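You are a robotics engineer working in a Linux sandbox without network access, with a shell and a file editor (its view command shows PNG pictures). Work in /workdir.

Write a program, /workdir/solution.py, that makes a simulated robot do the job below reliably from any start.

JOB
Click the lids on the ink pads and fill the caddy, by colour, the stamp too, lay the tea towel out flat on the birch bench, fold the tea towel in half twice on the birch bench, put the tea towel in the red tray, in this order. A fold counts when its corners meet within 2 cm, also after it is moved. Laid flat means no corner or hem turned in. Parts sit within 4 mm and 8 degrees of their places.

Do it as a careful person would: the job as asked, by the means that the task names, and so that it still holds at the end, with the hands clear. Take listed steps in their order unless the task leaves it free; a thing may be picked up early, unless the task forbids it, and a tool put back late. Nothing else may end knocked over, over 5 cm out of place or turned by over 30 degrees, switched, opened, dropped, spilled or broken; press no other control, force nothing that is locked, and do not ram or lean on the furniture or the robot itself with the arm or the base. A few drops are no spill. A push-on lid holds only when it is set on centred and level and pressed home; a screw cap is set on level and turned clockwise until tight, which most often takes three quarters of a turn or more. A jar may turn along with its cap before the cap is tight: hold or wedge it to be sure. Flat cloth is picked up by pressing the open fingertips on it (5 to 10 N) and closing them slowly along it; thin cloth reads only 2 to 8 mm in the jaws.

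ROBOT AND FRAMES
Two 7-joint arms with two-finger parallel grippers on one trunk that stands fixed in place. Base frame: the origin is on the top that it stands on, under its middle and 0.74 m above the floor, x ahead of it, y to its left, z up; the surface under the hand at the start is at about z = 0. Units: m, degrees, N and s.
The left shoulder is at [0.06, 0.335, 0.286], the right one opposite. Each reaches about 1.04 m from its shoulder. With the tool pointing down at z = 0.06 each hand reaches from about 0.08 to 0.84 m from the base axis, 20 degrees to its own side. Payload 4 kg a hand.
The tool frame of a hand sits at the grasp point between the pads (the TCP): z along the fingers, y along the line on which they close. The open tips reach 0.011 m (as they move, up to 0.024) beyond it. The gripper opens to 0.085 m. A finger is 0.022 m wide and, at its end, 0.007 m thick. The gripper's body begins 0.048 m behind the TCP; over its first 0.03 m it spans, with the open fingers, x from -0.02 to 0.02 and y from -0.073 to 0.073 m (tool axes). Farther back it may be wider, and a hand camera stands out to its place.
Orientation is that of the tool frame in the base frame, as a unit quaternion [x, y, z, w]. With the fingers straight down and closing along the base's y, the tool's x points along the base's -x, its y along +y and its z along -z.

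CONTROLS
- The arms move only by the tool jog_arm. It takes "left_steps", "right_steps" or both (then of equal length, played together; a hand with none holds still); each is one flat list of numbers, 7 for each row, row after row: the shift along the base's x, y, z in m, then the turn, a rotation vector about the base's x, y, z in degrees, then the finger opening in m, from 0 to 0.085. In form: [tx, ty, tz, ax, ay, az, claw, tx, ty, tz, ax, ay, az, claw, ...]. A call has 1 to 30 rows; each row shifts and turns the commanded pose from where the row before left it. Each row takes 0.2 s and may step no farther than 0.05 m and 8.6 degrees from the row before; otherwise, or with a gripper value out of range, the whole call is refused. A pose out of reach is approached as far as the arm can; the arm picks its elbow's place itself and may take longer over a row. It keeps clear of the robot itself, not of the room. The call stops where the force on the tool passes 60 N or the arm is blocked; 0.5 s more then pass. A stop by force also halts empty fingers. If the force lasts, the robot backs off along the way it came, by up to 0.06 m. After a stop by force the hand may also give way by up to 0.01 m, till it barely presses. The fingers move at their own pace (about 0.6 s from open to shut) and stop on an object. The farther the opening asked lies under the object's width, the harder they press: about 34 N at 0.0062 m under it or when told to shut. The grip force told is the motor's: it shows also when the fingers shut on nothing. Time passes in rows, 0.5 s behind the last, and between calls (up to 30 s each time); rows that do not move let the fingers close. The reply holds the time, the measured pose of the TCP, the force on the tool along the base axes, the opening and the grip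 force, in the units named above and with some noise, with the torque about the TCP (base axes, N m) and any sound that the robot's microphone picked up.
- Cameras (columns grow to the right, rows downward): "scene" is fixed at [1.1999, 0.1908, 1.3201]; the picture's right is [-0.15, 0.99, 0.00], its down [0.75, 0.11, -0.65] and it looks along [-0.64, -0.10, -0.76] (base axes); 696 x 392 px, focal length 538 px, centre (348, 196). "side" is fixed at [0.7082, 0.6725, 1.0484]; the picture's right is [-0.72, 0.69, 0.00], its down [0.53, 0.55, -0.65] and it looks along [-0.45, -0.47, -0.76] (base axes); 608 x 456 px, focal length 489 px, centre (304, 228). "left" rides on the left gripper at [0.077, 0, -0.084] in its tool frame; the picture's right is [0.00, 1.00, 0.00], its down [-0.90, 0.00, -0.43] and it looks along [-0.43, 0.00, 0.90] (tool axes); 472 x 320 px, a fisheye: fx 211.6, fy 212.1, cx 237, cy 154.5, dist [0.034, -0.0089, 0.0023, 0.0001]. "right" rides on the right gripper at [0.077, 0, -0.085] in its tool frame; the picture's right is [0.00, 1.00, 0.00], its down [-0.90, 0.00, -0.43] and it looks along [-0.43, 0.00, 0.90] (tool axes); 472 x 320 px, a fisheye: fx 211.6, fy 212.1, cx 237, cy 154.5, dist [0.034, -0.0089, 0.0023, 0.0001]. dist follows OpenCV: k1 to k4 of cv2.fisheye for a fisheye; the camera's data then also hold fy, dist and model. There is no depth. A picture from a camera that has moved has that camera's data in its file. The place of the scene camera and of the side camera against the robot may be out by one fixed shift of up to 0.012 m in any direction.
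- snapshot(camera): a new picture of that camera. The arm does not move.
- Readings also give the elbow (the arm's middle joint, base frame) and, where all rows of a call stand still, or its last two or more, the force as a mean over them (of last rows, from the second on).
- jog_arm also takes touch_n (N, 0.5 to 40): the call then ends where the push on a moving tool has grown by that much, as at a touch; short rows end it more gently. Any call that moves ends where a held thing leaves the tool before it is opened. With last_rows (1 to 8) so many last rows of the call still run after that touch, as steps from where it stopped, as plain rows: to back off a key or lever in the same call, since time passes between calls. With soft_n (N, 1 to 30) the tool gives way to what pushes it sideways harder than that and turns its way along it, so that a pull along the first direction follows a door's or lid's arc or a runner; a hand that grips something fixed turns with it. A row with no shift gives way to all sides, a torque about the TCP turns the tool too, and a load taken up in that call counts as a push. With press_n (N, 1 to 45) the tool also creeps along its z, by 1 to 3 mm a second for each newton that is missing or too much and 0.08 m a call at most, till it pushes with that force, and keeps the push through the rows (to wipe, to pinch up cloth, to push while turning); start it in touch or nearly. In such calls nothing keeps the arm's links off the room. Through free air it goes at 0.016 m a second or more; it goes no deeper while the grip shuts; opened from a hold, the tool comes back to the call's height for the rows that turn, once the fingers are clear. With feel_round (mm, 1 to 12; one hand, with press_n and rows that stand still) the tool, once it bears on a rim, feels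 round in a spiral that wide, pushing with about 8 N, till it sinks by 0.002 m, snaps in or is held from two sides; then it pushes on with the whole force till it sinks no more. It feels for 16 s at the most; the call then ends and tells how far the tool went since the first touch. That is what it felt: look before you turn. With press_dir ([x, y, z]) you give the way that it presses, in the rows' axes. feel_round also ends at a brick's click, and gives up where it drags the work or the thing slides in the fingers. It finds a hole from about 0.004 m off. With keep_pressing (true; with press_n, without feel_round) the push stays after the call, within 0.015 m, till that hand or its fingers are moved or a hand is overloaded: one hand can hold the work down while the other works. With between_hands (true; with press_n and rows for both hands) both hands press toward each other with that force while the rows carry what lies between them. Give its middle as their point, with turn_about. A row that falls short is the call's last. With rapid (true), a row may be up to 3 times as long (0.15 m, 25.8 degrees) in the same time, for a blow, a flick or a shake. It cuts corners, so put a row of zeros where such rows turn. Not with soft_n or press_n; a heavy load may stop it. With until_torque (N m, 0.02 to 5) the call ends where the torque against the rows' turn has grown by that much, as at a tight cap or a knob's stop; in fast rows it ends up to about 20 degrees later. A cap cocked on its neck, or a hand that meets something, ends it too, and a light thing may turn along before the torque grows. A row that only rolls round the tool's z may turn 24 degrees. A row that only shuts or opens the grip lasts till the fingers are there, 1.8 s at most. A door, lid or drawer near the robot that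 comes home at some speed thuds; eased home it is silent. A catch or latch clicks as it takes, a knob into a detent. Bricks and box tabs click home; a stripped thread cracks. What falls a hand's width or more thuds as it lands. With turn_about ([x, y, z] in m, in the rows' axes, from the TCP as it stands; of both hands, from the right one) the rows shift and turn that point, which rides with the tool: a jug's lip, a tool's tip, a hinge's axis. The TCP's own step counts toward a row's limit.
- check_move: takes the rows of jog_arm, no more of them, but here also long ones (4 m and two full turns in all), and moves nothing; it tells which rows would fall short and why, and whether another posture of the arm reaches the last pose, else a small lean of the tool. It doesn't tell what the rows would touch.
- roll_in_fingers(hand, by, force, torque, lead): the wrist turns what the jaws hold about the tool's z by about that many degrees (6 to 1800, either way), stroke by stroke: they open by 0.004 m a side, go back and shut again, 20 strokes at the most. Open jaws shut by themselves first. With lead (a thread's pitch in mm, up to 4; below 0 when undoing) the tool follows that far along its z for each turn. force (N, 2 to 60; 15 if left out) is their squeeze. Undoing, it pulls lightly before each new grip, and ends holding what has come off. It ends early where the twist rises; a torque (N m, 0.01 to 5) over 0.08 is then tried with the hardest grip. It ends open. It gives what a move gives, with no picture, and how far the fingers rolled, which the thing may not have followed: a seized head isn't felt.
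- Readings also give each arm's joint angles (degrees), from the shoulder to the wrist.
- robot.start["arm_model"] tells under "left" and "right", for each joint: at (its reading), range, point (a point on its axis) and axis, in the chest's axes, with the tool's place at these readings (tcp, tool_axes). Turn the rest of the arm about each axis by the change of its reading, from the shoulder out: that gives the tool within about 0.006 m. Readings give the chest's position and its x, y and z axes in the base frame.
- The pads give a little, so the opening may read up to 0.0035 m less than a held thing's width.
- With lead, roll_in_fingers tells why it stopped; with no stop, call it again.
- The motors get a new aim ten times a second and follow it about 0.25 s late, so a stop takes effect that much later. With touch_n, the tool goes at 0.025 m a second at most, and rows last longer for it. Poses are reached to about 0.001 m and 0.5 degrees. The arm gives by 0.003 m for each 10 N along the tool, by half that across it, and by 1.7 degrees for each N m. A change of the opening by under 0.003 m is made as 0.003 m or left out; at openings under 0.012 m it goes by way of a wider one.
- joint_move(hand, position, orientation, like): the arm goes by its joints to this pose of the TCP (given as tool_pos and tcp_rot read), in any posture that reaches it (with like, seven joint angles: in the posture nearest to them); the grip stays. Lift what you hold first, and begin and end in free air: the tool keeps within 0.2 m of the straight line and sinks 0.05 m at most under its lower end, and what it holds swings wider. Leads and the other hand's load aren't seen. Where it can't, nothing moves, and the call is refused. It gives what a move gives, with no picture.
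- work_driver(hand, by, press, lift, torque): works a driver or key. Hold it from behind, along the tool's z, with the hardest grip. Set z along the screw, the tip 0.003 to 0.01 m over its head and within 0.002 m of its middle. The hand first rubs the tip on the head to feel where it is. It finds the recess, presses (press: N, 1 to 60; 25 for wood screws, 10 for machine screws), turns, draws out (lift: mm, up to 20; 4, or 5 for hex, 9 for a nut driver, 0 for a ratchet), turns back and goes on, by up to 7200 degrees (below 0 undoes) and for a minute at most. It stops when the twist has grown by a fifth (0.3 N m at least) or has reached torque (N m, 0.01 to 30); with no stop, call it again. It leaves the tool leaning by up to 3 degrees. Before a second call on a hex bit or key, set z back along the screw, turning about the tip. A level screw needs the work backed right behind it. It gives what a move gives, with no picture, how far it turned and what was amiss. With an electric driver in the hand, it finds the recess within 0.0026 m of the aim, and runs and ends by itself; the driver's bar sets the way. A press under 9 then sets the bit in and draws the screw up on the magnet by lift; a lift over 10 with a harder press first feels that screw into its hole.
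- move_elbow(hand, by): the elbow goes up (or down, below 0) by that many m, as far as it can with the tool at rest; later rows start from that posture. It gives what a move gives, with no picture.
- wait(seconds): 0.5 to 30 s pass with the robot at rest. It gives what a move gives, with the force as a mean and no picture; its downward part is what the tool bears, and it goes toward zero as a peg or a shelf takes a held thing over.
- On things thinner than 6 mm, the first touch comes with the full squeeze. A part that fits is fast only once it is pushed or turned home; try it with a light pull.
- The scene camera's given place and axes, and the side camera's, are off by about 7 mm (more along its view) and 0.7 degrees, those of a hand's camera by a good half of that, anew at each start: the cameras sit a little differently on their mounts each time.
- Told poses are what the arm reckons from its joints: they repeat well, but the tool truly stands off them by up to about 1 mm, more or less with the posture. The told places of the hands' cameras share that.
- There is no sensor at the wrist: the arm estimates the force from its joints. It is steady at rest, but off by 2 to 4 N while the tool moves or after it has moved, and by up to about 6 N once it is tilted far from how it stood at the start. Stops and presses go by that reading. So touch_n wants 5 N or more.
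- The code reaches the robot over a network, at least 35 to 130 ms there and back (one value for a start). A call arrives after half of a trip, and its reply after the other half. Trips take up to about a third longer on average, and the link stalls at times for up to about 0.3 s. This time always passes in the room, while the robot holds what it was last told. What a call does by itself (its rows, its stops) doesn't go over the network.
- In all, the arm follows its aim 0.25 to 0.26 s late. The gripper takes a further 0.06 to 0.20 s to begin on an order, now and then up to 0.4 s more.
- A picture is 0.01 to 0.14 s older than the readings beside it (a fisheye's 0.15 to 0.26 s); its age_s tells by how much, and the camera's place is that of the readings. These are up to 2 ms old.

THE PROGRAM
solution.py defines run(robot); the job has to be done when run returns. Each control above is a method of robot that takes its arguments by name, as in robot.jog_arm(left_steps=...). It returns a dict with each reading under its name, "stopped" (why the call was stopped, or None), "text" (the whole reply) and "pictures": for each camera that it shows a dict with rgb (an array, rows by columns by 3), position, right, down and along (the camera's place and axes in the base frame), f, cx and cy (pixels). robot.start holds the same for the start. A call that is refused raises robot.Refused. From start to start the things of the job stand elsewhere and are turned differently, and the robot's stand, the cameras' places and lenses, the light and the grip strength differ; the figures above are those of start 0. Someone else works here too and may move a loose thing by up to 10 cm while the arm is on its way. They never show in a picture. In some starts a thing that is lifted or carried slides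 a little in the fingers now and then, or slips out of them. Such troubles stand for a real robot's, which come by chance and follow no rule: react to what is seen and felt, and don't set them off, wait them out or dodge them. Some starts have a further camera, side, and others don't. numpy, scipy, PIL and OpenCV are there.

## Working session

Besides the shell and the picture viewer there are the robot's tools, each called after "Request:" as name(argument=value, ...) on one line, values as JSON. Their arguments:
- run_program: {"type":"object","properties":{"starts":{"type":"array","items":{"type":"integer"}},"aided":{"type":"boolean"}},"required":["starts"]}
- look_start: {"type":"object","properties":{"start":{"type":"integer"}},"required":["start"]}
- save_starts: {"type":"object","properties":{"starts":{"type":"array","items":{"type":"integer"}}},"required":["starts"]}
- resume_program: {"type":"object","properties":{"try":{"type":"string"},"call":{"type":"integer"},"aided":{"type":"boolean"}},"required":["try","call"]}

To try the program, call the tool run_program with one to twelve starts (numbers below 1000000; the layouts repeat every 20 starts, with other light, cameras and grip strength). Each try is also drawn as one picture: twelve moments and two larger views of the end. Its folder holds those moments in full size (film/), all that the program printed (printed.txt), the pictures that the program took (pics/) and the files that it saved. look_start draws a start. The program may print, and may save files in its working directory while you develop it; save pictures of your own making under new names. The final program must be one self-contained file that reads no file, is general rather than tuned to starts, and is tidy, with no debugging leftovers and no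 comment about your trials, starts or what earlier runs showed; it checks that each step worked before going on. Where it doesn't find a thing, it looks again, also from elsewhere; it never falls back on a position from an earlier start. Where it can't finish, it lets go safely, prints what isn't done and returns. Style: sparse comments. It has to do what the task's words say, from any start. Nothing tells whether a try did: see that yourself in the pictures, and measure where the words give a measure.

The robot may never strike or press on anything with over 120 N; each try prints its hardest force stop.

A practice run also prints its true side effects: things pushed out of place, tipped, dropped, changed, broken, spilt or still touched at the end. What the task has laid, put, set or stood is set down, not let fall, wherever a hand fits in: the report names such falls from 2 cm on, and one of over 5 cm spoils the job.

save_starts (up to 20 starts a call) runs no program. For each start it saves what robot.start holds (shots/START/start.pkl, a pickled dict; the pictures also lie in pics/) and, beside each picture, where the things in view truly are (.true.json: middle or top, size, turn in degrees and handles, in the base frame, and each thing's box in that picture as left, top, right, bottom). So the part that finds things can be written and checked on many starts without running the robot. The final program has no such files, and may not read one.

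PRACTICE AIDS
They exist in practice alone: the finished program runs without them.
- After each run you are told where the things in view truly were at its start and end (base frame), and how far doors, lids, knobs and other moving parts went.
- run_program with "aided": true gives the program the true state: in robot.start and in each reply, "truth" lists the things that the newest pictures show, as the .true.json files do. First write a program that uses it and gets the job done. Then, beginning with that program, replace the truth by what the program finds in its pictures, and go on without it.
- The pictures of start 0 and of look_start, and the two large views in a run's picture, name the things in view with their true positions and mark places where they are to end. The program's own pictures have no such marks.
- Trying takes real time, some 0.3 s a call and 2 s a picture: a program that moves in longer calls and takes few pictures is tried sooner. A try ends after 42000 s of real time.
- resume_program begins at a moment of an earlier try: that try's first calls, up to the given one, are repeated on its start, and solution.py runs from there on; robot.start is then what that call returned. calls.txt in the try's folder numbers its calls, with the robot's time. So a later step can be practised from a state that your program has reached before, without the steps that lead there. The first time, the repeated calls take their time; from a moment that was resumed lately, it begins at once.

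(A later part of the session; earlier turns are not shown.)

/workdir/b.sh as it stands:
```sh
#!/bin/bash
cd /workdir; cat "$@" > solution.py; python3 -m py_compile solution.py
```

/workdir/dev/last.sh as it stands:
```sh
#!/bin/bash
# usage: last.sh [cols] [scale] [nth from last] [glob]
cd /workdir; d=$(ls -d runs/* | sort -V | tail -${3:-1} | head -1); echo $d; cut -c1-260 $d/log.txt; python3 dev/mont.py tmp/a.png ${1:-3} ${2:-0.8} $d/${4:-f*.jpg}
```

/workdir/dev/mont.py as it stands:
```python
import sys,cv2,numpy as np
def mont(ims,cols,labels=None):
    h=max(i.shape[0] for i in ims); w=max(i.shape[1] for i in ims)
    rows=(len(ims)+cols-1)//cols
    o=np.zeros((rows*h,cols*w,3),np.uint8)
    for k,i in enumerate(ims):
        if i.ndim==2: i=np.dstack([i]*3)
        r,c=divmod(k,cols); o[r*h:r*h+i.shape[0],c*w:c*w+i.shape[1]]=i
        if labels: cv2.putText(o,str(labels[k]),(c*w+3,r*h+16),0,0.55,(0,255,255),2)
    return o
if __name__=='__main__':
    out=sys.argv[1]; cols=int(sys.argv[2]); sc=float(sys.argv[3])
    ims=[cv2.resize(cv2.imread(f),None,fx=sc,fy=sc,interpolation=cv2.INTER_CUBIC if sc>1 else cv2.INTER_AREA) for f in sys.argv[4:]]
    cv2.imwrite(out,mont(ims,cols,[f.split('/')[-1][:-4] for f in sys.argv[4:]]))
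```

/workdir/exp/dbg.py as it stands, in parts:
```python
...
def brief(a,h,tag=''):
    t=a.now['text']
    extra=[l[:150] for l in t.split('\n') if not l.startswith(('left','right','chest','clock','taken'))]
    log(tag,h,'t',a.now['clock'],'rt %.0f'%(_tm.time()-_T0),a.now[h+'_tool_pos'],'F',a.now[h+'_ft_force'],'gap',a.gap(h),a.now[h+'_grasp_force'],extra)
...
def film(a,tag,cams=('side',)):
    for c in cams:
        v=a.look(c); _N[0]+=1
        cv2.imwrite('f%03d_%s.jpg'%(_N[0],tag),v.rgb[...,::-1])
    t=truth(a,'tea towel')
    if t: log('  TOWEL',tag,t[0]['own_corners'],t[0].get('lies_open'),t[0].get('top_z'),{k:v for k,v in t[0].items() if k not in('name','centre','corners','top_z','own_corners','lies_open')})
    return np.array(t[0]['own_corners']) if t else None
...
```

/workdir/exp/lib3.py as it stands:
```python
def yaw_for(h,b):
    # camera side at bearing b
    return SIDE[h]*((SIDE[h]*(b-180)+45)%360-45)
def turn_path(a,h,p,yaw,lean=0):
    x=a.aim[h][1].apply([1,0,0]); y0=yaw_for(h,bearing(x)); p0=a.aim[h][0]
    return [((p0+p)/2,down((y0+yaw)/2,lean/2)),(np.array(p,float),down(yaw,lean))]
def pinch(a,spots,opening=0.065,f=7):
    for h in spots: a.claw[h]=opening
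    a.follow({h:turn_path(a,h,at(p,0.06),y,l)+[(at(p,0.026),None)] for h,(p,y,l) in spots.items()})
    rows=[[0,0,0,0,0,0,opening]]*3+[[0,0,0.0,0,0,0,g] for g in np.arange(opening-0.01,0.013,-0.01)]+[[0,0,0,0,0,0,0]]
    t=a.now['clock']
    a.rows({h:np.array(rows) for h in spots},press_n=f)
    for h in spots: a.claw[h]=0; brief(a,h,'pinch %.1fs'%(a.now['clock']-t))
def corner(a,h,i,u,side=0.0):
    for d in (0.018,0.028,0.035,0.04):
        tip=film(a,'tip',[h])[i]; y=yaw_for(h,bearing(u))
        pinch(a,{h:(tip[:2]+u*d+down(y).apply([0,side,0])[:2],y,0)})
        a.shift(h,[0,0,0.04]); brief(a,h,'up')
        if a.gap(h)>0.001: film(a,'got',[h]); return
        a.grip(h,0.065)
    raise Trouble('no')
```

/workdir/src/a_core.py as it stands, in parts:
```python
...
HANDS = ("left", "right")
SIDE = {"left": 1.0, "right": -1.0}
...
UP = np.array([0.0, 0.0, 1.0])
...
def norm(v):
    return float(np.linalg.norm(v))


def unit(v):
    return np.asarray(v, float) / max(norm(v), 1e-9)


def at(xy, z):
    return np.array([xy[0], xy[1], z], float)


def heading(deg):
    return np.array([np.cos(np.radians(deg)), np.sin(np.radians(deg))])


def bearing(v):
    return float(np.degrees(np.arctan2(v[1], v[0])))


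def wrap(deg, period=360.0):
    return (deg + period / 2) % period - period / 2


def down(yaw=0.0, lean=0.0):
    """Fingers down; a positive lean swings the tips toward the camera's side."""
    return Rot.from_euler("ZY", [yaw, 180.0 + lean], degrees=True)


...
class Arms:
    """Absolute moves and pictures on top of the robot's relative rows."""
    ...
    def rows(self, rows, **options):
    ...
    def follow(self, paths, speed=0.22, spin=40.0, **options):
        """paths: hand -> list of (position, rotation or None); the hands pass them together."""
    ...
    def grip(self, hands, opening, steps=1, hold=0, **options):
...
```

View /workdir/tmp/a.png

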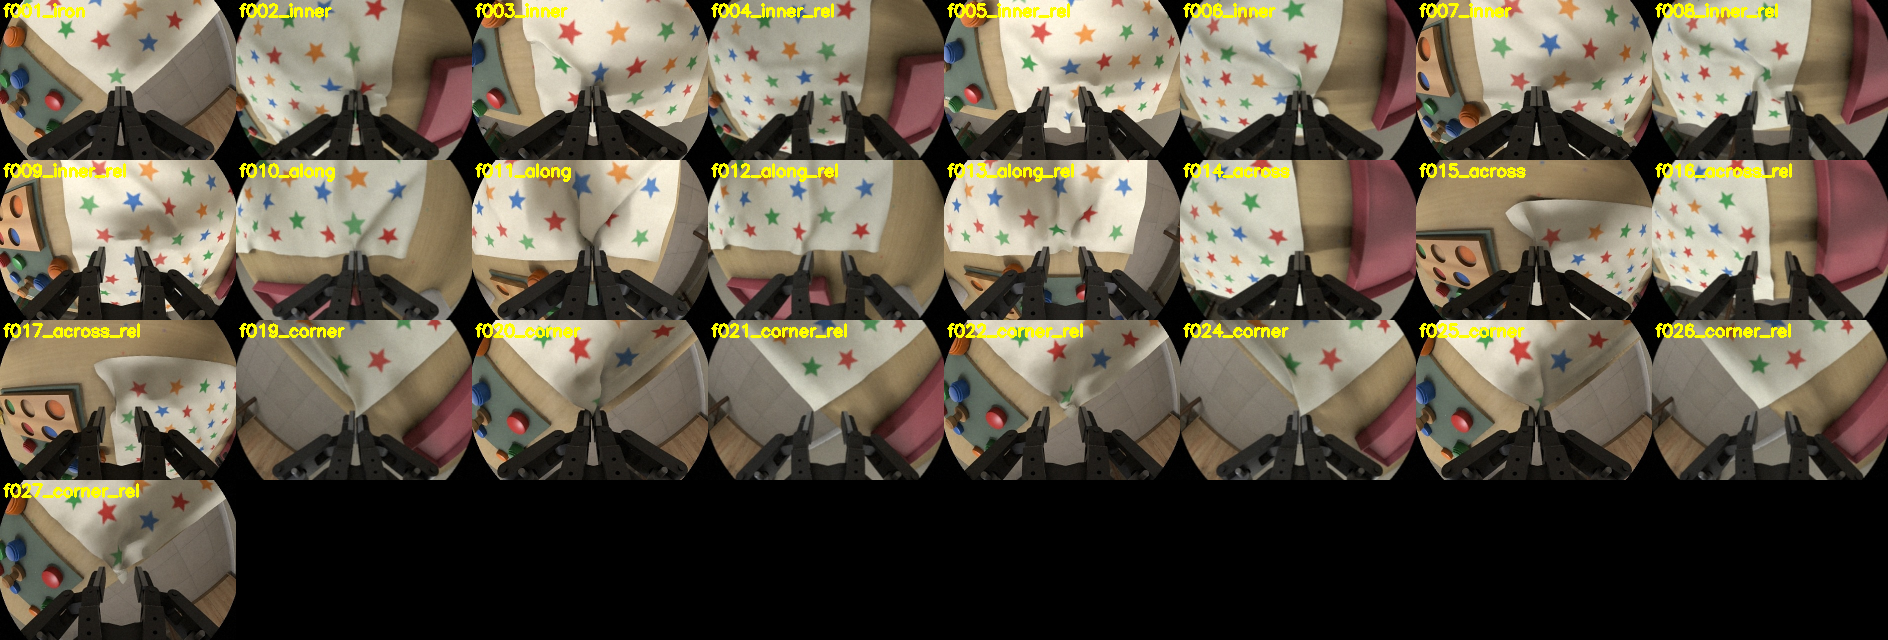

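```bash
cd /workdir; grep -B2 -A2 " 141.6" runs/010_start2/calls.txt; cat > exp/lib4.py <<'E'
REACH=0.0235
def pose(xy,height,yaw,lean=0.0):
    R=down(yaw,lean)
    return at(xy,height+0.011*abs(np.sin(np.radians(lean))))-R.apply([0,0,REACH]),R
def ease(h,xy,height,yaw,lean=0.0):
    sh=np.array([0.06,0.335*SIDE[h],0.286])
    for d in sorted(range(-45,46),key=abs):
        p,R=pose(xy,height,yaw,lean+d)
        if 0.255<norm(p-R.apply([0,0,0.31])-sh)<0.715: return lean+d
    return lean
def epose(h,xy,height,yaw,lean=0.0):
    return pose(xy,height,yaw,ease(h,xy,height,yaw,lean))
def cur_yaw(a,h):
    return yaw_for(h,bearing(a.aim[h][1].apply([0,1,0]))+90)
def goto(a,T,**o):
    # T: hand -> xy,height,yaw,lean
    P={}
    for h,(xy,z,y,l) in T.items():
        p,R=epose(h,xy,z,y,l); y0=cur_yaw(a,h); p0=a.aim[h][0]
        t0=(a.aim[h][1]*down(y0).inv()).as_rotvec(); t1=(R*down(y).inv()).as_rotvec()
        P[h]=[(p0+(p-p0)*s,Rot.from_rotvec(t0+(t1-t0)*s)*down(y0+(y-y0)*s)) for s in (1/3,2/3,1)]
    return a.follow(P,**o)
def pinch2(a,S,opening=0.06):
    for h in S: a.claw[h]=opening
    goto(a,{h:(p,0.05,y,l) for h,(p,y,l) in S.items()})
    a.follow({h:[epose(h,p,0.006,y,l)] for h,(p,y,l) in S.items()},speed=0.08)
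    Z=[0]*6
    a.rows({h:np.array([Z+[opening]]*5+[Z+[0]]*2) for h in S},press_n=7)
    for h in S: a.claw[h]=0; brief(a,h,'pinch')
def bis(p,q,r): return unit(unit(q-p)+unit(r-p))
def fold(a,J,depth,end_lean,endz,tag,opening=0.06,flipcam=()):
    # J: hand -> corner, inward u, target, inward v
    S={h:(c+u*depth,yaw_for(h,bearing(-u if h in flipcam else u)),0) for h,(c,u,t,v) in J.items()}
    pinch2(a,S,opening)
    P={}
    for h,(c,u,t,v) in J.items():
        s0=c+u*(depth+0.011); s1=t+v*(depth+0.011); D=norm(s1-s0); y0=S[h][1]; dy=wrap(bearing(-v)-bearing(u)); sg=-1 if h in flipcam else 1
        P[h]=[]
        for s,z in ((0.03,0.06),(0.2,0.25),(0.4,0.38),(0.55,0.38),(0.75,0.23),(0.92,0.08),(1,0)):
            y=y0+dy*s; l=-sg*end_lean*min(1,s*1.5)
            P[h].append(epose(h,s0+(s1-s0)*s-sg*heading(y+180)*0.011,max(z*D,endz),y,l))
    a.follow({h:p[:4] for h,p in P.items()},speed=0.15); film(a,tag+'_mid',['scene'])
    a.follow({h:p[4:] for h,p in P.items()},speed=0.1)
    for h in J: brief(a,h,'end')
    film(a,tag+'_end',list(J))
    a.grip(list(J),0.03); film(a,tag+'_open',list(J))
    a.follow({h:[(a.aim[h][0]-at(J[h][3],0)*0.045,None),(a.aim[h][0]-at(J[h][3],0)*0.045+UP*0.05,None)] for h in J},speed=0.08)
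    return film(a,tag+'_off',list(J)+['scene'])
E
cat > exp/e8.py <<'E'
def run(robot):
    a=Arms(robot)
    C=film(a,'flat',['left'])[:,:2]; C[1]+=[0.01,-0.006]
    FL,FR,NR,NL=C
    goto(a,{'left':([0.25,0.2],0.12,135,0),'right':([0.25,-0.2],0.12,-135,0)})
    J={'left':(NL,bis(NL,NR,FL),FL,bis(FL,FR,NL)),'right':(NR,bis(NR,NL,FR),FR,bis(FR,FL,NR))}
    C=fold(a,J,0.013,30,0.012,'f1')[:,:2]
    ex=unit(FL-NL+FR-NR); FL=(C[0]+C[3])/2; FR=(C[1]+C[2])/2; NL=FL-ex*0.213; NR=FR-ex*0.213
    goto(a,{'left':([0.3,0.0],0.15,-45,0),'right':([0.52,-0.2],0.12,-45,0)}); film(a,'top',['left'])
    J={'left':(NR,bis(NR,NL,FR),NL,bis(NL,NR,FL)),'right':(FR,bis(FR,FL,NR),FL,bis(FL,FR,NL))}
    C=fold(a,J,0.018,30,0.018,'f2',0.07,flipcam=HANDS)[:,:2]
E
./b.sh src/a_core.py exp/dbg.py exp/lib3.py exp/lib4.py exp/e8.py; sed -i 's/0.15,-45,0),.right/0.15,20,0),'"'"'right/' solution.py
```

```text
85 140.6 s snapshot
86 140.6 s snapshot
87 141.6 s jog_arm
88 142.8 s jog_arm
89 143.8 s jog_arm
```

Request:
resume_program(try="runs/008_start2", call=47, aided=true)

```text
start 2: the program ran to its end; ended at 134 s after 34 calls; force stops 0; side effects: towel is still touched; picture: runs/011_start2/film.png
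truly, at the start (base frame, m): round ink pad middle [0.352, -0.387, 0.02], turned 90.0 degrees; round ink pad middle [0.399, -0.259, 0.02], turned 166.0 degrees; round ink pad middle [0.519, -0.329, 0.02], turned -109.0 degrees; round ink pad middle [0.352, -0.194, 0.018], turned -69.0 degrees; star stamp middle [0.418, -0.315, 0.031], turned 90.0 degrees; ink pad lid middle [0.484, -0.243, 0.014], turned -90.0 degrees; ink pad lid middle [0.418, -0.387, 0.014], turned -90.0 degrees; ink pad lid middle [0.352, -0.315, 0.014], turned -90.0 degrees; ink pad lid middle [0.501, -0.42, 0.014], turned -147.0 degrees; tea towel middle [0.257, -0.016, 0.017], its own corners [[0.37, 0.035, 0.001], [0.279, -0.015, 0.001], [0.189, 0.037, 0.001], [0.214, -0.103, 0.001]], 22% lying open; birch bench top [0.165, 0.03, 0.0], turned 90.0 degrees; towel tray top [0.371, 0.36, 0.004], turned 100.0 degrees; red tray middle [0.371, 0.36, 0.018], turned 100.0 degrees; ink board middle [0.36, -0.315, 0.003], turned 90.0 degrees; ink caddy middle [0.258, -0.315, 0.013], turned 90.0 degrees
truly, at the end (base frame, m): round ink pad middle [0.352, -0.387, 0.02], turned 90.0 degrees; round ink pad middle [0.399, -0.259, 0.02], turned 166.0 degrees; round ink pad middle [0.519, -0.329, 0.02], turned -109.0 degrees; round ink pad middle [0.352, -0.194, 0.018], turned -69.0 degrees; star stamp middle [0.418, -0.315, 0.031], turned 90.0 degrees; ink pad lid middle [0.484, -0.243, 0.014], turned -90.0 degrees; ink pad lid middle [0.418, -0.387, 0.014], turned -90.0 degrees; ink pad lid middle [0.352, -0.315, 0.014], turned -90.0 degrees; ink pad lid middle [0.501, -0.42, 0.014], turned -147.0 degrees; tea towel middle [0.491, 0.14, 0.009], its own corners [[0.548, 0.219, 0.001], [0.535,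 0.196, 0.036], [0.558, 0.205, 0.054], [0.589, 0.218, -0.005]], 23% lying open; birch bench top [0.165, 0.03, 0.0], turned 90.0 degrees; towel tray top [0.371, 0.36, 0.004], turned 100.0 degrees; red tray middle [0.371, 0.36, 0.018], turned 100.0 degrees
```

```bash
cd /workdir; dev/last.sh 5 0.65 1 | cut -c1-200 | uniq -f2
```

```text
runs/011_start2
  TOWEL flat [[0.541, 0.197, 0.006], [0.543, -0.129, 0.023], [0.137, -0.165, 0.008], [0.122, 0.155, 0.001]] 0.95 0.023 {}
pinch left t 99.0 rt 20 [0.1342, 0.1443, 0.027] F [1.6, -0.4, 8.1] gap 0.0019 35.3 []
pinch right t 99.0 rt 20 [0.1478, -0.1531, 0.0258] F [-1.2, 1.1, 5.3] gap 0.0019 36.0 []
  TOWEL f1_mid [[0.531, 0.202, 0.006], [0.543, -0.124, 0.023], [0.347, -0.129, 0.156], [0.335, 0.156, 0.151]] 0.53 0.164 {}
end left t 105.1 rt 55 [0.5255, 0.1739, 0.0384] F [1.6, -8.2, -0.4] gap 0.0032 35.4 []
end right t 105.1 rt 55 [0.5345, -0.1129, 0.0379] F [0.2, 9.5, -3.3] gap 0.0016 35.3 []
  TOWEL f1_end [[0.534, 0.201, 0.004], [0.554, -0.132, 0.013], [0.524, -0.104, 0.022], [0.514, 0.16, 0.019]] 0.45 0.03 {}
  TOWEL f1_open [[0.534, 0.202, 0.003], [0.558, -0.133, 0.004], [0.548, -0.121, 0.024], [0.543, 0.199, 0.026]] 0.47 0.026 {}
  TOWEL f1_off [[0.533, 0.202, 0.004], [0.558, -0.134, 0.001], [0.549, -0.128, 0.017], [0.547, 0.203, 0.018]] 0.47 0.018 {}
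pinch left t 125.9 rt 113 [0.3531, -0.1389, 0.0238] F [2.1, -0.7, 7.7] gap 0.0 28.8 []
pinch right t 125.9 rt 113 [0.542, -0.1175, 0.0261] F [0.9, 0.9, 7.0] gap 0.0051 26.5 []
  TOWEL f2_mid [[0.547, 0.181, 0.003], [0.523, 0.019, 0.118], [0.522, 0.032, 0.139], [0.587, 0.175, 0.008]] 0.29 0.139 {}
end left t 131.7 rt 159 [0.3517, 0.1643, 0.0405] F [2.8, 0.2, -0.8] gap 0.0 29.0 []
end right t 131.7 rt 159 [0.5133, 0.1727, 0.0384] F [-0.4, -1.2, -0.4] gap 0.0051 25.6 []
  TOWEL f2_end [[0.543, 0.21, 0.001], [0.499, 0.157, 0.017], [0.502, 0.163, 0.039], [0.583, 0.208, 0.014]] 0.22 0.052 {}
  TOWEL f2_open [[0.542, 0.211, 0.001], [0.503, 0.164, 0.025], [0.516, 0.161, 0.051], [0.582, 0.209, 0.015]] 0.23 0.051 {}
   !! 134.3 jog_arm ['left hand out of reach, approached as far as the arm can: row 2 (row 2: joint 4 at its end (1 is at the shoulder); short by 0.013 m and 0.0 degrees)']
  TOWEL f2_off [[0.548, 0.219, 0.001], [0.535, 0.196, 0.036], [0.558, 0.205, 0.054], [0.589, 0.218, -0.005]] 0.23 0.058 {}
```

View /workdir/tmp/a.png

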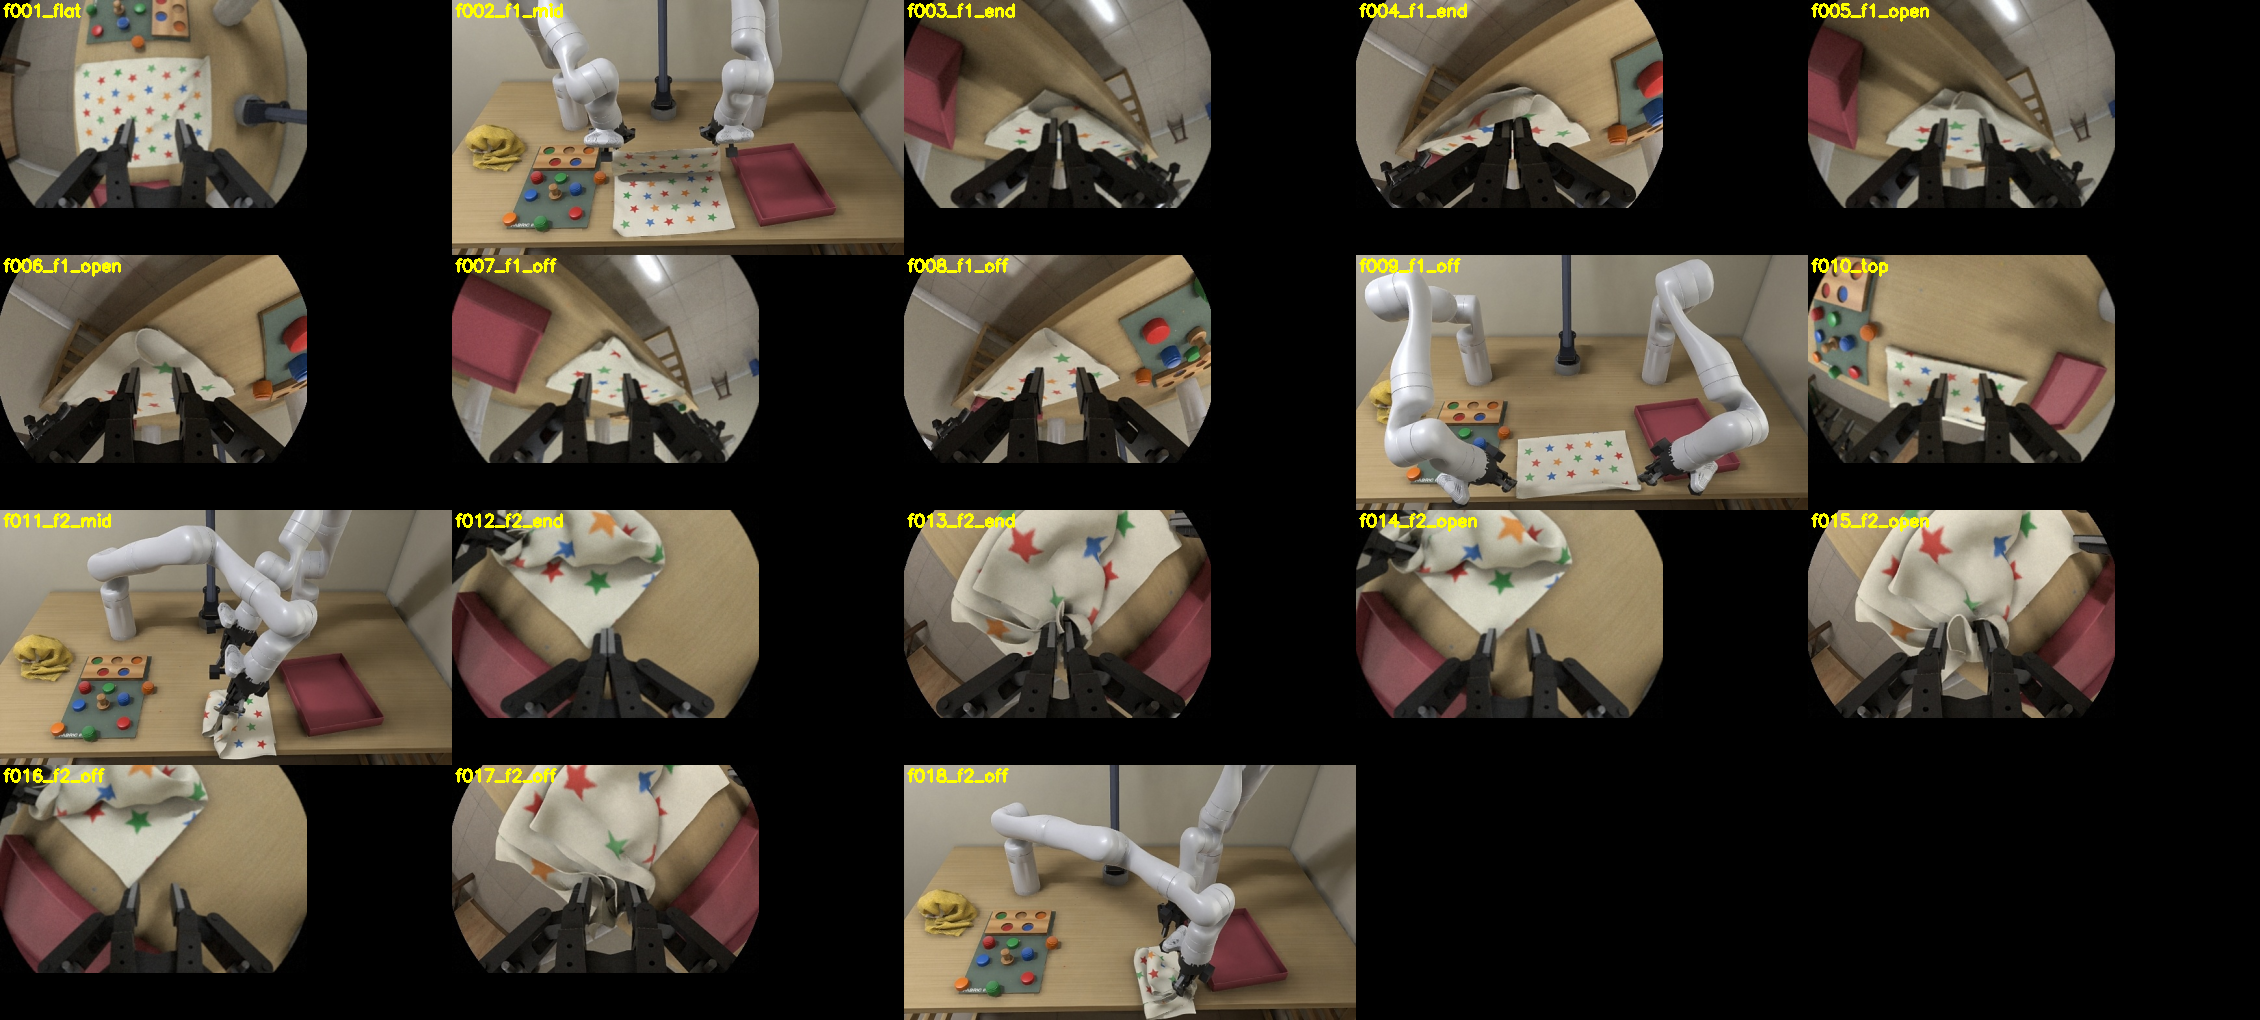

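```bash
cd /workdir; cat >> exp/lib4.py <<'E'
def fold(a,J,end_lean,endz,tag,opening=0.06,flipcam=(),slack=0.008,short=0.0,turn=1.0):
    S={h:(c+u*d,yaw_for(h,bearing(-u if h in flipcam else u)),0) for h,(c,u,t,v,d) in J.items()}
    pinch2(a,S,opening); film(a,tag+'_pinch',list(J))
    P={}
    for h,(c,u,t,v,depth) in J.items():
        s0=c+u*(depth+0.011); s1=t+v*(depth+0.011); e=unit(s1-s0); D=norm(s1-s0); s1=s1+unit(u+v)*slack-e*short
        y0=S[h][1]; dy=turn*wrap(bearing(-v)-bearing(u)); sg=-1 if h in flipcam else 1
        P[h]=[]
        for s,z in ((0.03,0.06),(0.2,0.25),(0.4,0.38),(0.55,0.38),(0.75,0.27),(0.92,0.14),(1,0)):
            y=y0+dy*s; l=-sg*end_lean[h]*min(1,s*1.5)
            P[h].append(epose(h,s0+(s1-s0)*s-sg*heading(y+180)*0.011,max(z*D,endz*(s>0.5)),y,l))
    a.follow(P,speed=0.15)
    for h in J: brief(a,h,'end')
    film(a,tag+'_end',['scene'])
    a.grip(list(J),0.06); film(a,tag+'_open',list(J))
    a.follow({h:[(a.aim[h][0]+at(unit(J[h][2]-J[h][0]),0)*0.03+UP*0.05,None)] for h in J},speed=0.1)
    return film(a,tag+'_off',list(J)+['scene'])
E
cat > exp/e8.py <<'E'
def run(robot):
    a=Arms(robot)
    C=film(a,'flat',['left'])[:,:2]; C[1]+=[0.01,-0.006]
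    FL,FR,NR,NL=C
    goto(a,{'left':([0.25,0.2],0.12,135,0),'right':([0.25,-0.2],0.12,-135,0)})
    J={'left':(NL,bis(NL,NR,FL),FL,bis(FL,FR,NL),0.012),'right':(NR,bis(NR,NL,FR),FR,bis(FR,FL,NR),0.012)}
    C=fold(a,J,{'left':40,'right':0},0.035,'f1',short=0.008)[:,:2]
    for h in HANDS: a.claw[h]=0
    T={'left':(C[3]+J['left'][3]*0.012,0.05,225,0),'right':(C[2]+J['right'][3]*0.012,0.05,-225,0)}
    goto(a,T)
    for n in (5,28):
        a.follow({h:[pose(T[h][0],0.008,T[h][2])] for h in HANDS},speed=0.05)
        a.grip(HANDS,0,hold=n,press_n=7); film(a,'pat',['left'])
        a.follow({h:[pose(T[h][0],0.04,T[h][2])] for h in HANDS}); C=film(a,'patted',['left'])[:,:2]
    ex=unit(FL-NL+FR-NR); FL=(C[0]+C[3])/2; FR=(C[1]+C[2])/2; NL=FL-ex*0.21; NR=FR-ex*0.21
    goto(a,{'left':([0.33,-0.05],0.15,40,0),'right':([0.52,-0.2],0.12,-225,0)}); film(a,'top',['left'])
    J={'left':(NR,bis(NR,NL,FR),NL,bis(NL,NR,FL),0.027),'right':(FR,bis(FR,FL,NR),FL,bis(FL,FR,NL),0.015)}
    C=fold(a,J,{'left':0,'right':0},0.045,'f2',0.065,flipcam=HANDS,short=0.012)[:,:2]
E
./b.sh src/a_core.py exp/dbg.py exp/lib3.py exp/lib4.py exp/e8.py
```

```text
(no output)
```

Request:
resume_program(try="runs/008_start2", call=47, aided=true)

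```text
start 2: the program ran to its end; ended at 144 s after 43 calls; force stops 0; side effects: none; picture: runs/012_start2/film.png
truly, at the start (base frame, m): round ink pad middle [0.352, -0.387, 0.02], turned 90.0 degrees; round ink pad middle [0.399, -0.259, 0.02], turned 166.0 degrees; round ink pad middle [0.519, -0.329, 0.02], turned -109.0 degrees; round ink pad middle [0.352, -0.194, 0.018], turned -69.0 degrees; star stamp middle [0.418, -0.315, 0.031], turned 90.0 degrees; ink pad lid middle [0.484, -0.243, 0.014], turned -90.0 degrees; ink pad lid middle [0.418, -0.387, 0.014], turned -90.0 degrees; ink pad lid middle [0.352, -0.315, 0.014], turned -90.0 degrees; ink pad lid middle [0.501, -0.42, 0.014], turned -147.0 degrees; tea towel middle [0.257, -0.016, 0.017], its own corners [[0.37, 0.035, 0.001], [0.279, -0.015, 0.001], [0.189, 0.037, 0.001], [0.214, -0.103, 0.001]], 22% lying open; birch bench top [0.165, 0.03, 0.0], turned 90.0 degrees; towel tray top [0.371, 0.36, 0.004], turned 100.0 degrees; red tray middle [0.371, 0.36, 0.018], turned 100.0 degrees; ink board middle [0.36, -0.315, 0.003], turned 90.0 degrees; ink caddy middle [0.258, -0.315, 0.013], turned 90.0 degrees
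truly, at the end (base frame, m): round ink pad middle [0.352, -0.387, 0.02], turned 90.0 degrees; round ink pad middle [0.399, -0.259, 0.02], turned 166.0 degrees; round ink pad middle [0.519, -0.329, 0.02], turned -109.0 degrees; round ink pad middle [0.352, -0.194, 0.018], turned -69.0 degrees; star stamp middle [0.418, -0.315, 0.031], turned 90.0 degrees; ink pad lid middle [0.484, -0.243, 0.014], turned -90.0 degrees; ink pad lid middle [0.418, -0.387, 0.014], turned -90.0 degrees; ink pad lid middle [0.352, -0.315, 0.014], turned -90.0 degrees; ink pad lid middle [0.501, -0.42, 0.014], turned -147.0 degrees; tea towel middle [0.439, 0.117, 0.006], its own corners [[0.556, 0.173, 0.001], [0.392, 0.006, 0.011], [0.523, 0.23, 0.001], [0.545, 0.174, 0.016]], 28% lying open; birch bench top [0.165, 0.03, 0.0], turned 90.0 degrees; towel tray top [0.371, 0.36, 0.004], turned 100.0 degrees; red tray middle [0.371, 0.36, 0.018], turned 100.0 degrees
```

```bash
cd /workdir; dev/last.sh 5 0.6 1 'f*_[ft][12o]*.jpg' | cut -c1-200 | uniq -f2
```

```text
runs/012_start2
  TOWEL flat [[0.541, 0.197, 0.006], [0.543, -0.129, 0.023], [0.137, -0.165, 0.008], [0.122, 0.155, 0.001]] 0.95 0.023 {}
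pinch left t 102.7 rt 37 [0.1337, 0.1453, 0.0271] F [2.4, -1.1, 5.9] gap 0.0019 35.8 []
pinch right t 102.7 rt 37 [0.1471, -0.154, 0.0259] F [-0.4, -0.1, 8.0] gap 0.0019 8.7 []
  TOWEL f1_pinch [[0.534, 0.2, 0.005], [0.543, -0.126, 0.023], [0.141, -0.161, 0.01], [0.127, 0.151, 0.002]] 0.91 0.023 {}
end left t 107.7 rt 66 [0.5215, 0.1736, 0.0588] F [-0.1, -3.3, 0.4] gap 0.0024 36.0 []
end right t 107.7 rt 66 [0.5189, -0.1044, 0.0563] F [-2.6, 0.5, -0.6] gap 0.0019 9.3 []
  TOWEL f1_end [[0.534, 0.2, 0.005], [0.544, -0.126, 0.023], [0.516, -0.102, 0.038], [0.509, 0.159, 0.042]] 0.45 0.053 {}
  TOWEL f1_open [[0.534, 0.201, 0.001], [0.556, -0.136, 0.005], [0.548, -0.122, 0.025], [0.518, 0.199, 0.01]] 0.47 0.025 {}
  TOWEL pat [[0.535, 0.201, 0.001], [0.557, -0.136, 0.001], [0.546, -0.13, 0.002], [0.52, 0.199, 0.002]] 0.47 0.016 {}
  TOWEL patted [[0.534, 0.201, 0.001], [0.556, -0.137, 0.004], [0.545, -0.128, 0.015], [0.516, 0.199, 0.008]] 0.47 0.017 {}
  TOWEL pat [[0.535, 0.201, 0.001], [0.557, -0.136, 0.001], [0.546, -0.13, 0.002], [0.518, 0.2, 0.002]] 0.47 0.016 {}
  TOWEL patted [[0.534, 0.201, 0.001], [0.556, -0.137, 0.003], [0.545, -0.129, 0.014], [0.516, 0.199, 0.007]] 0.47 0.016 {}
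  TOWEL top [[0.534, 0.201, 0.001], [0.556, -0.137, 0.004], [0.546, -0.129, 0.015], [0.516, 0.199, 0.007]] 0.47 0.017 {}
pinch left t 136.8 rt 187 [0.3614, -0.1325, 0.0256] F [4.7, -1.0, 7.2] gap 0.0024 35.9 []
pinch right t 136.8 rt 187 [0.539, -0.1226, 0.0271] F [-1.8, -0.5, 8.2] gap 0.0029 36.2 []
  TOWEL f2_pinch [[0.552, 0.182, 0.001], [0.53, -0.146, 0.013], [0.545, -0.129, 0.027], [0.533, 0.18, 0.007]] 0.44 0.027 {}
end left t 140.6 rt 217 [0.3562, 0.1416, 0.0632] F [-6.3, -3.0, -1.7] gap 0.0019 35.6 []
end right t 140.6 rt 217 [0.4947, 0.1552, 0.0669] F [8.5, 0.0, 1.2] gap 0.0029 35.4 []
  TOWEL f2_end [[0.556, 0.173, 0.001], [0.393, 0.005, 0.01], [0.49, 0.149, 0.068], [0.544, 0.175, 0.015]] 0.24 0.068 {}
  TOWEL f2_open [[0.556, 0.173, 0.001], [0.392, 0.006, 0.011], [0.523, 0.23, 0.001], [0.545, 0.174, 0.016]] 0.28 0.038 {}
```

View /workdir/tmp/a.png

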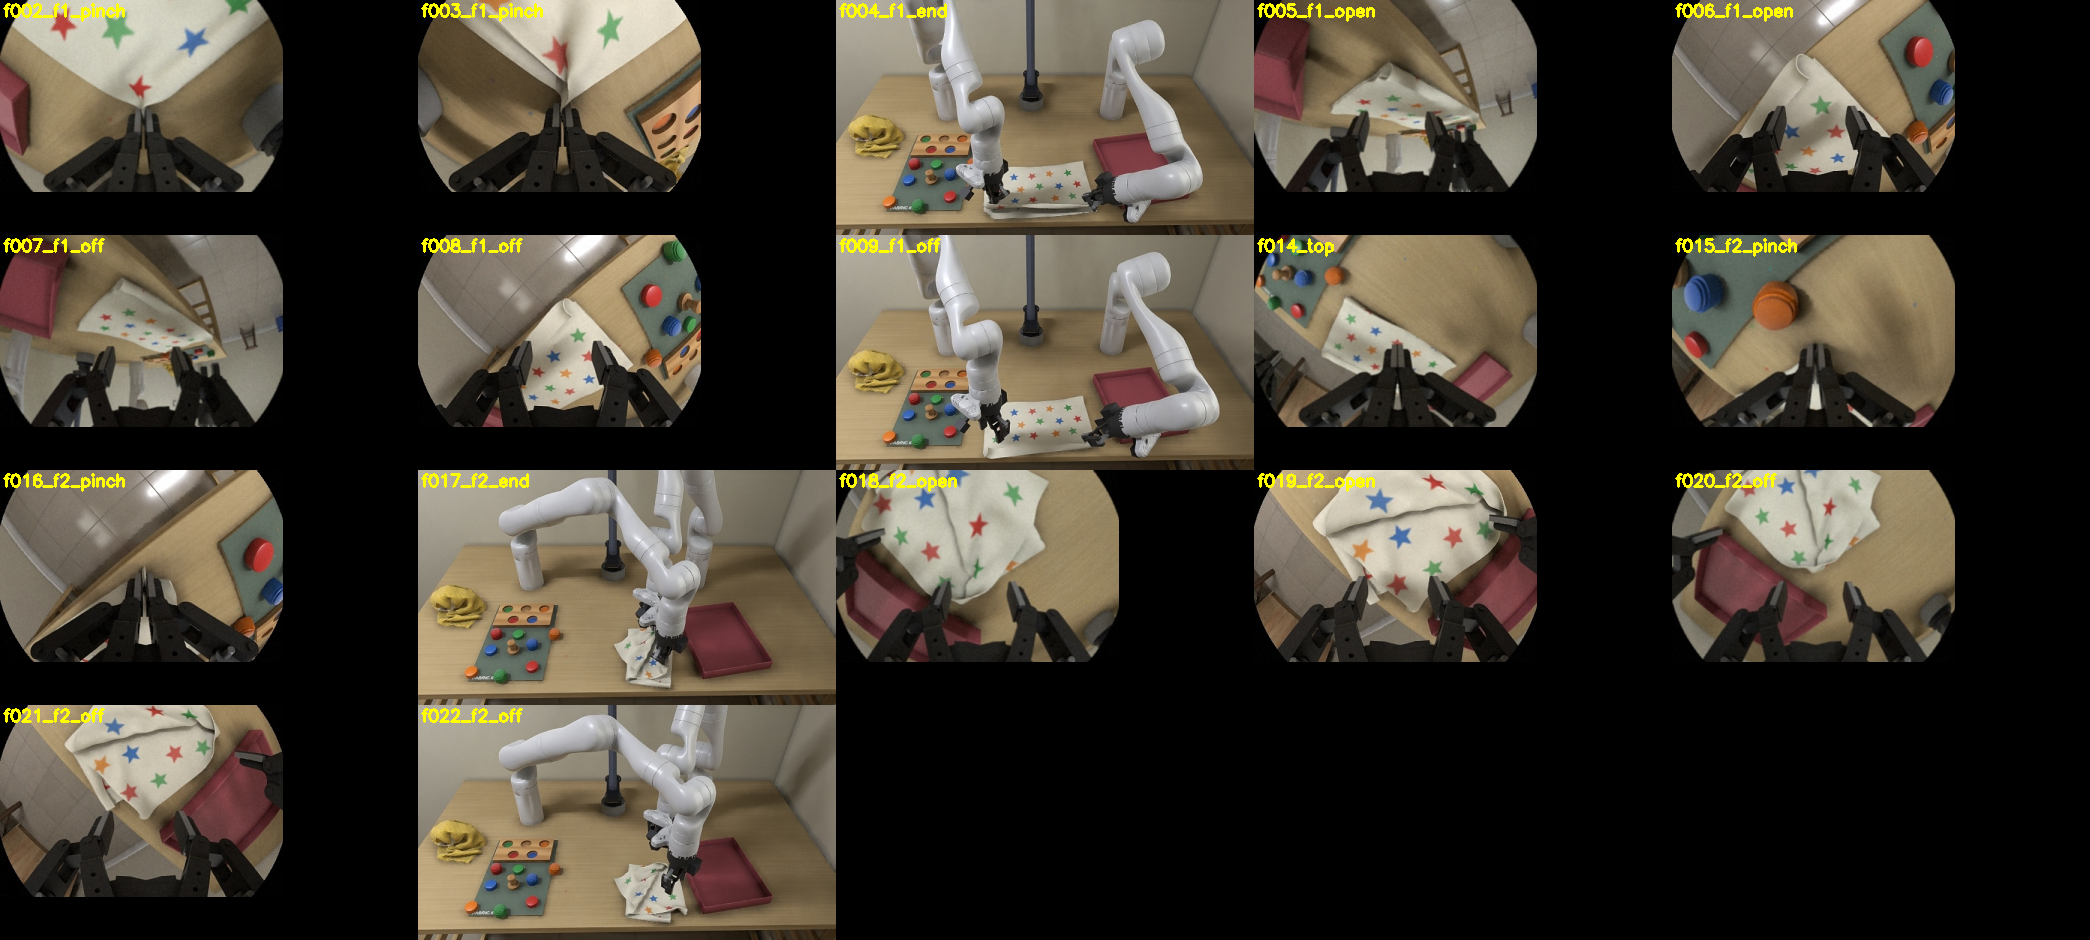

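```bash
cd /workdir; cat >> exp/lib4.py <<'E'
def tilted(xy,height,yaw,d,deg):
    R=Rot.from_rotvec(np.cross(UP,at(d,0))*deg,degrees=True)*down(yaw)
    return at(xy,height)-R.apply([0,0,REACH]),R
def midfold(a,S,half,d,endshift,tag,opening,lean=30,drag=0.05):
    pinch2(a,S,opening); film(a,tag+'_pinch',list(S))
    top=endshift-half-drag
    a.follow({h:[pose(p,0.03,y),pose(p,half+0.025,y),pose(p+d*top,half+0.025,y)] for h,(p,y,l) in S.items()},speed=0.15)
    for h in S: brief(a,h,'hang')
    film(a,tag+'_hang',['scene'])
    a.follow({h:[tilted(p+d*(top+s),z,y,d,l) for s,z,l in ((0.03,half-0.005,0),(0.03+drag+half*0.4,half*0.55,lean/2),(drag+half,0.015,lean))] for h,(p,y,l) in S.items()},speed=0.12)
    film(a,tag+'_end',['scene'])
    a.grip(list(S),0.02)
    a.follow({h:[(a.aim[h][0]+at(d,0)*0.03+UP*0.01,None),(a.aim[h][0]+at(d,0)*0.04+UP*0.08,None)] for h in S},speed=0.1)
    return film(a,tag+'_off',['scene'])
E
cat > exp/e9.py <<'E'
def run(robot):
    a=Arms(robot)
    C=film(a,'flat',['left'])[:,:2]; C[1]+=[0.012,-0.008]
    FL,FR,NR,NL=C
    goto(a,{'left':([0.33,0.2],0.12,90,0),'right':([0.33,-0.2],0.12,-90,0)})
    ML=(FL+NL)/2; MR=(FR+NR)/2; ey=unit(ML-MR); ex=np.array([ey[1],-ey[0]])
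    S={'left':(ML-ey*0.014,yaw_for('left',bearing(-ey)),0),'right':(MR+ey*0.014,yaw_for('right',bearing(ey)),0)}
    C=midfold(a,S,0.215,-ex,0.03,'f1',0.045)[:,:2]
    FL=(C[0]+C[3])/2; FR=(C[1]+C[2])/2; ey=unit(FL-FR); ex=np.array([ey[1],-ey[0]]); MF=(FL+FR)/2
    goto(a,{'left':([0.33,0.02],0.2,0,0),'right':([0.52,-0.25],0.12,-180,0)}); film(a,'top',['left'])
    S={'left':(MF-ex*0.19,yaw_for('left',bearing(-ex)),0),'right':(MF-ex*0.018,yaw_for('right',bearing(ex)),0)}
    C=midfold(a,S,0.167,ey,0.08,'f2',0.06,lean=20)[:,:2]
    goto(a,{'left':([0.38,0.02],0.15,0,0),'right':([0.52,-0.25],0.12,-180,0)}); film(a,'top',['left'])
E
./b.sh src/a_core.py exp/dbg.py exp/lib3.py exp/lib4.py exp/e9.py
```

```text
(no output)
```

Request:
resume_program(try="runs/008_start2", call=47, aided=true)

```text
start 2: the program ran to its end; ended at 147 s after 30 calls; force stops 0; side effects: none; picture: runs/013_start2/film.png
truly, at the start (base frame, m): round ink pad middle [0.352, -0.387, 0.02], turned 90.0 degrees; round ink pad middle [0.399, -0.259, 0.02], turned 166.0 degrees; round ink pad middle [0.519, -0.329, 0.02], turned -109.0 degrees; round ink pad middle [0.352, -0.194, 0.018], turned -69.0 degrees; star stamp middle [0.418, -0.315, 0.031], turned 90.0 degrees; ink pad lid middle [0.484, -0.243, 0.014], turned -90.0 degrees; ink pad lid middle [0.418, -0.387, 0.014], turned -90.0 degrees; ink pad lid middle [0.352, -0.315, 0.014], turned -90.0 degrees; ink pad lid middle [0.501, -0.42, 0.014], turned -147.0 degrees; tea towel middle [0.257, -0.016, 0.017], its own corners [[0.37, 0.035, 0.001], [0.279, -0.015, 0.001], [0.189, 0.037, 0.001], [0.214, -0.103, 0.001]], 22% lying open; birch bench top [0.165, 0.03, 0.0], turned 90.0 degrees; towel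 tray top [0.371, 0.36, 0.004], turned 100.0 degrees; red tray middle [0.371, 0.36, 0.018], turned 100.0 degrees; ink board middle [0.36, -0.315, 0.003], turned 90.0 degrees; ink caddy middle [0.258, -0.315, 0.013], turned 90.0 degrees
truly, at the end (base frame, m): round ink pad middle [0.352, -0.387, 0.02], turned 90.0 degrees; round ink pad middle [0.399, -0.259, 0.02], turned 166.0 degrees; round ink pad middle [0.519, -0.329, 0.02], turned -109.0 degrees; round ink pad middle [0.352, -0.194, 0.018], turned -69.0 degrees; star stamp middle [0.418, -0.315, 0.031], turned 90.0 degrees; ink pad lid middle [0.484, -0.243, 0.014], turned -90.0 degrees; ink pad lid middle [0.418, -0.387, 0.014], turned -90.0 degrees; ink pad lid middle [0.352, -0.315, 0.014], turned -90.0 degrees; ink pad lid middle [0.501, -0.42, 0.014], turned -147.0 degrees; tea towel middle [0.43, 0.051, 0.008], its own corners [[0.547, 0.014, 0.001], [0.539, -0.021, 0.025], [0.53, -0.046, 0.003], [0.507, -0.007, 0.001]], 27% lying open; birch bench top [0.165, 0.03, 0.0], turned 90.0 degrees; towel tray top [0.371, 0.36, 0.004], turned 100.0 degrees; ink board middle [0.36, -0.315, 0.003], turned 90.0 degrees; ink caddy middle [0.258, -0.315, 0.013], turned 90.0 degrees; red tray middle [0.371, 0.36, 0.018], turned 100.0 degrees
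```

```bash
cd /workdir; dev/last.sh 5 0.6 1 'f*_[ft][12o]*.jpg' | cut -c1-200 | uniq -f2
```

```text
runs/013_start2
  TOWEL flat [[0.541, 0.197, 0.006], [0.543, -0.129, 0.023], [0.137, -0.165, 0.008], [0.122, 0.155, 0.001]] 0.95 0.023 {}
pinch left t 102.3 rt 43 [0.3317, 0.1617, 0.026] F [0.7, -1.3, 6.6] gap 0.0067 4.1 []
pinch right t 102.3 rt 43 [0.3453, -0.136, 0.0261] F [-1.6, 1.3, 7.8] gap 0.0024 31.1 []
  TOWEL f1_pinch [[0.522, 0.198, 0.006], [0.527, -0.127, 0.023], [0.147, -0.169, 0.001], [0.13, 0.167, 0.002]] 0.9 0.023 {}
hang left t 106.4 rt 62 [0.5669, 0.1727, 0.2597] F [-1.2, -1.6, 0.1] gap 0.0024 36.1 []
hang right t 106.4 rt 62 [0.5801, -0.127, 0.2607] F [-0.1, -0.3, -1.8] gap 0.0024 30.8 []
  TOWEL f1_hang [[0.58, 0.194, 0.032], [0.603, -0.124, 0.043], [0.578, -0.144, 0.036], [0.57, 0.19, 0.033]] 0.09 0.25 {}
   !! 114.6 jog_arm ['left hand out of reach, approached as far as the arm can: row 15 (row 15: joint 4 at its end (1 is at the shoulder); short by 0.011 m and 1.0 degrees)', 'right hand out of reach,
  TOWEL f1_end [[0.531, 0.193, 0.008], [0.534, -0.132, 0.024], [0.537, -0.149, 0.002], [0.526, 0.188, 0.001]] 0.49 0.061 {}
   !! 121.2 jog_arm ['left hand out of reach, approached as far as the arm can: row 1 (row 1: joint 4 at its end (1 is at the shoulder); short by 0.009 m and 0.0 degrees)']
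  TOWEL f1_off [[0.531, 0.193, 0.008], [0.534, -0.132, 0.024], [0.537, -0.149, 0.002], [0.526, 0.188, 0.001]] 0.51 0.024 {}
pinch left t 132.6 rt 160 [0.3439, 0.0207, 0.0271] F [5.5, 0.6, 7.1] gap 0.0024 35.8 []
pinch right t 132.6 rt 160 [0.5146, 0.0249, 0.027] F [-3.0, -2.7, 6.7] gap 0.0045 35.5 []
  TOWEL f2_pinch [[0.534, 0.155, 0.01], [0.542, -0.101, 0.024], [0.547, -0.122, 0.002], [0.523, 0.171, 0.003]] 0.43 0.024 {}
hang left t 135.6 rt 184 [0.3439, -0.1154, 0.2139] F [4.7, 0.3, 0.0] gap 0.0024 35.9 []
hang right t 135.6 rt 184 [0.5156, -0.1133, 0.2099] F [-2.6, 0.3, -0.7] gap 0.0045 35.9 []
  TOWEL f2_hang [[0.548, -0.088, 0.076], [0.538, -0.15, 0.063], [0.537, -0.132, 0.032], [0.518, -0.085, 0.034]] 0.1 0.207 {}
  TOWEL f2_end [[0.549, 0.014, 0.001], [0.546, -0.018, 0.031], [0.538, -0.045, 0.002], [0.51, -0.002, 0.001]] 0.26 0.031 {}
   !! 142.2 jog_arm ['right hand out of reach, approached as far as the arm can: row 4 (row 4: joint 4 at its end (1 is at the shoulder); short by 0.009 m and 0.0 degrees)']
  TOWEL f2_off [[0.547, 0.014, 0.001], [0.539, -0.021, 0.025], [0.53, -0.046, 0.003], [0.507, -0.007, 0.001]] 0.27 0.032 {}
```

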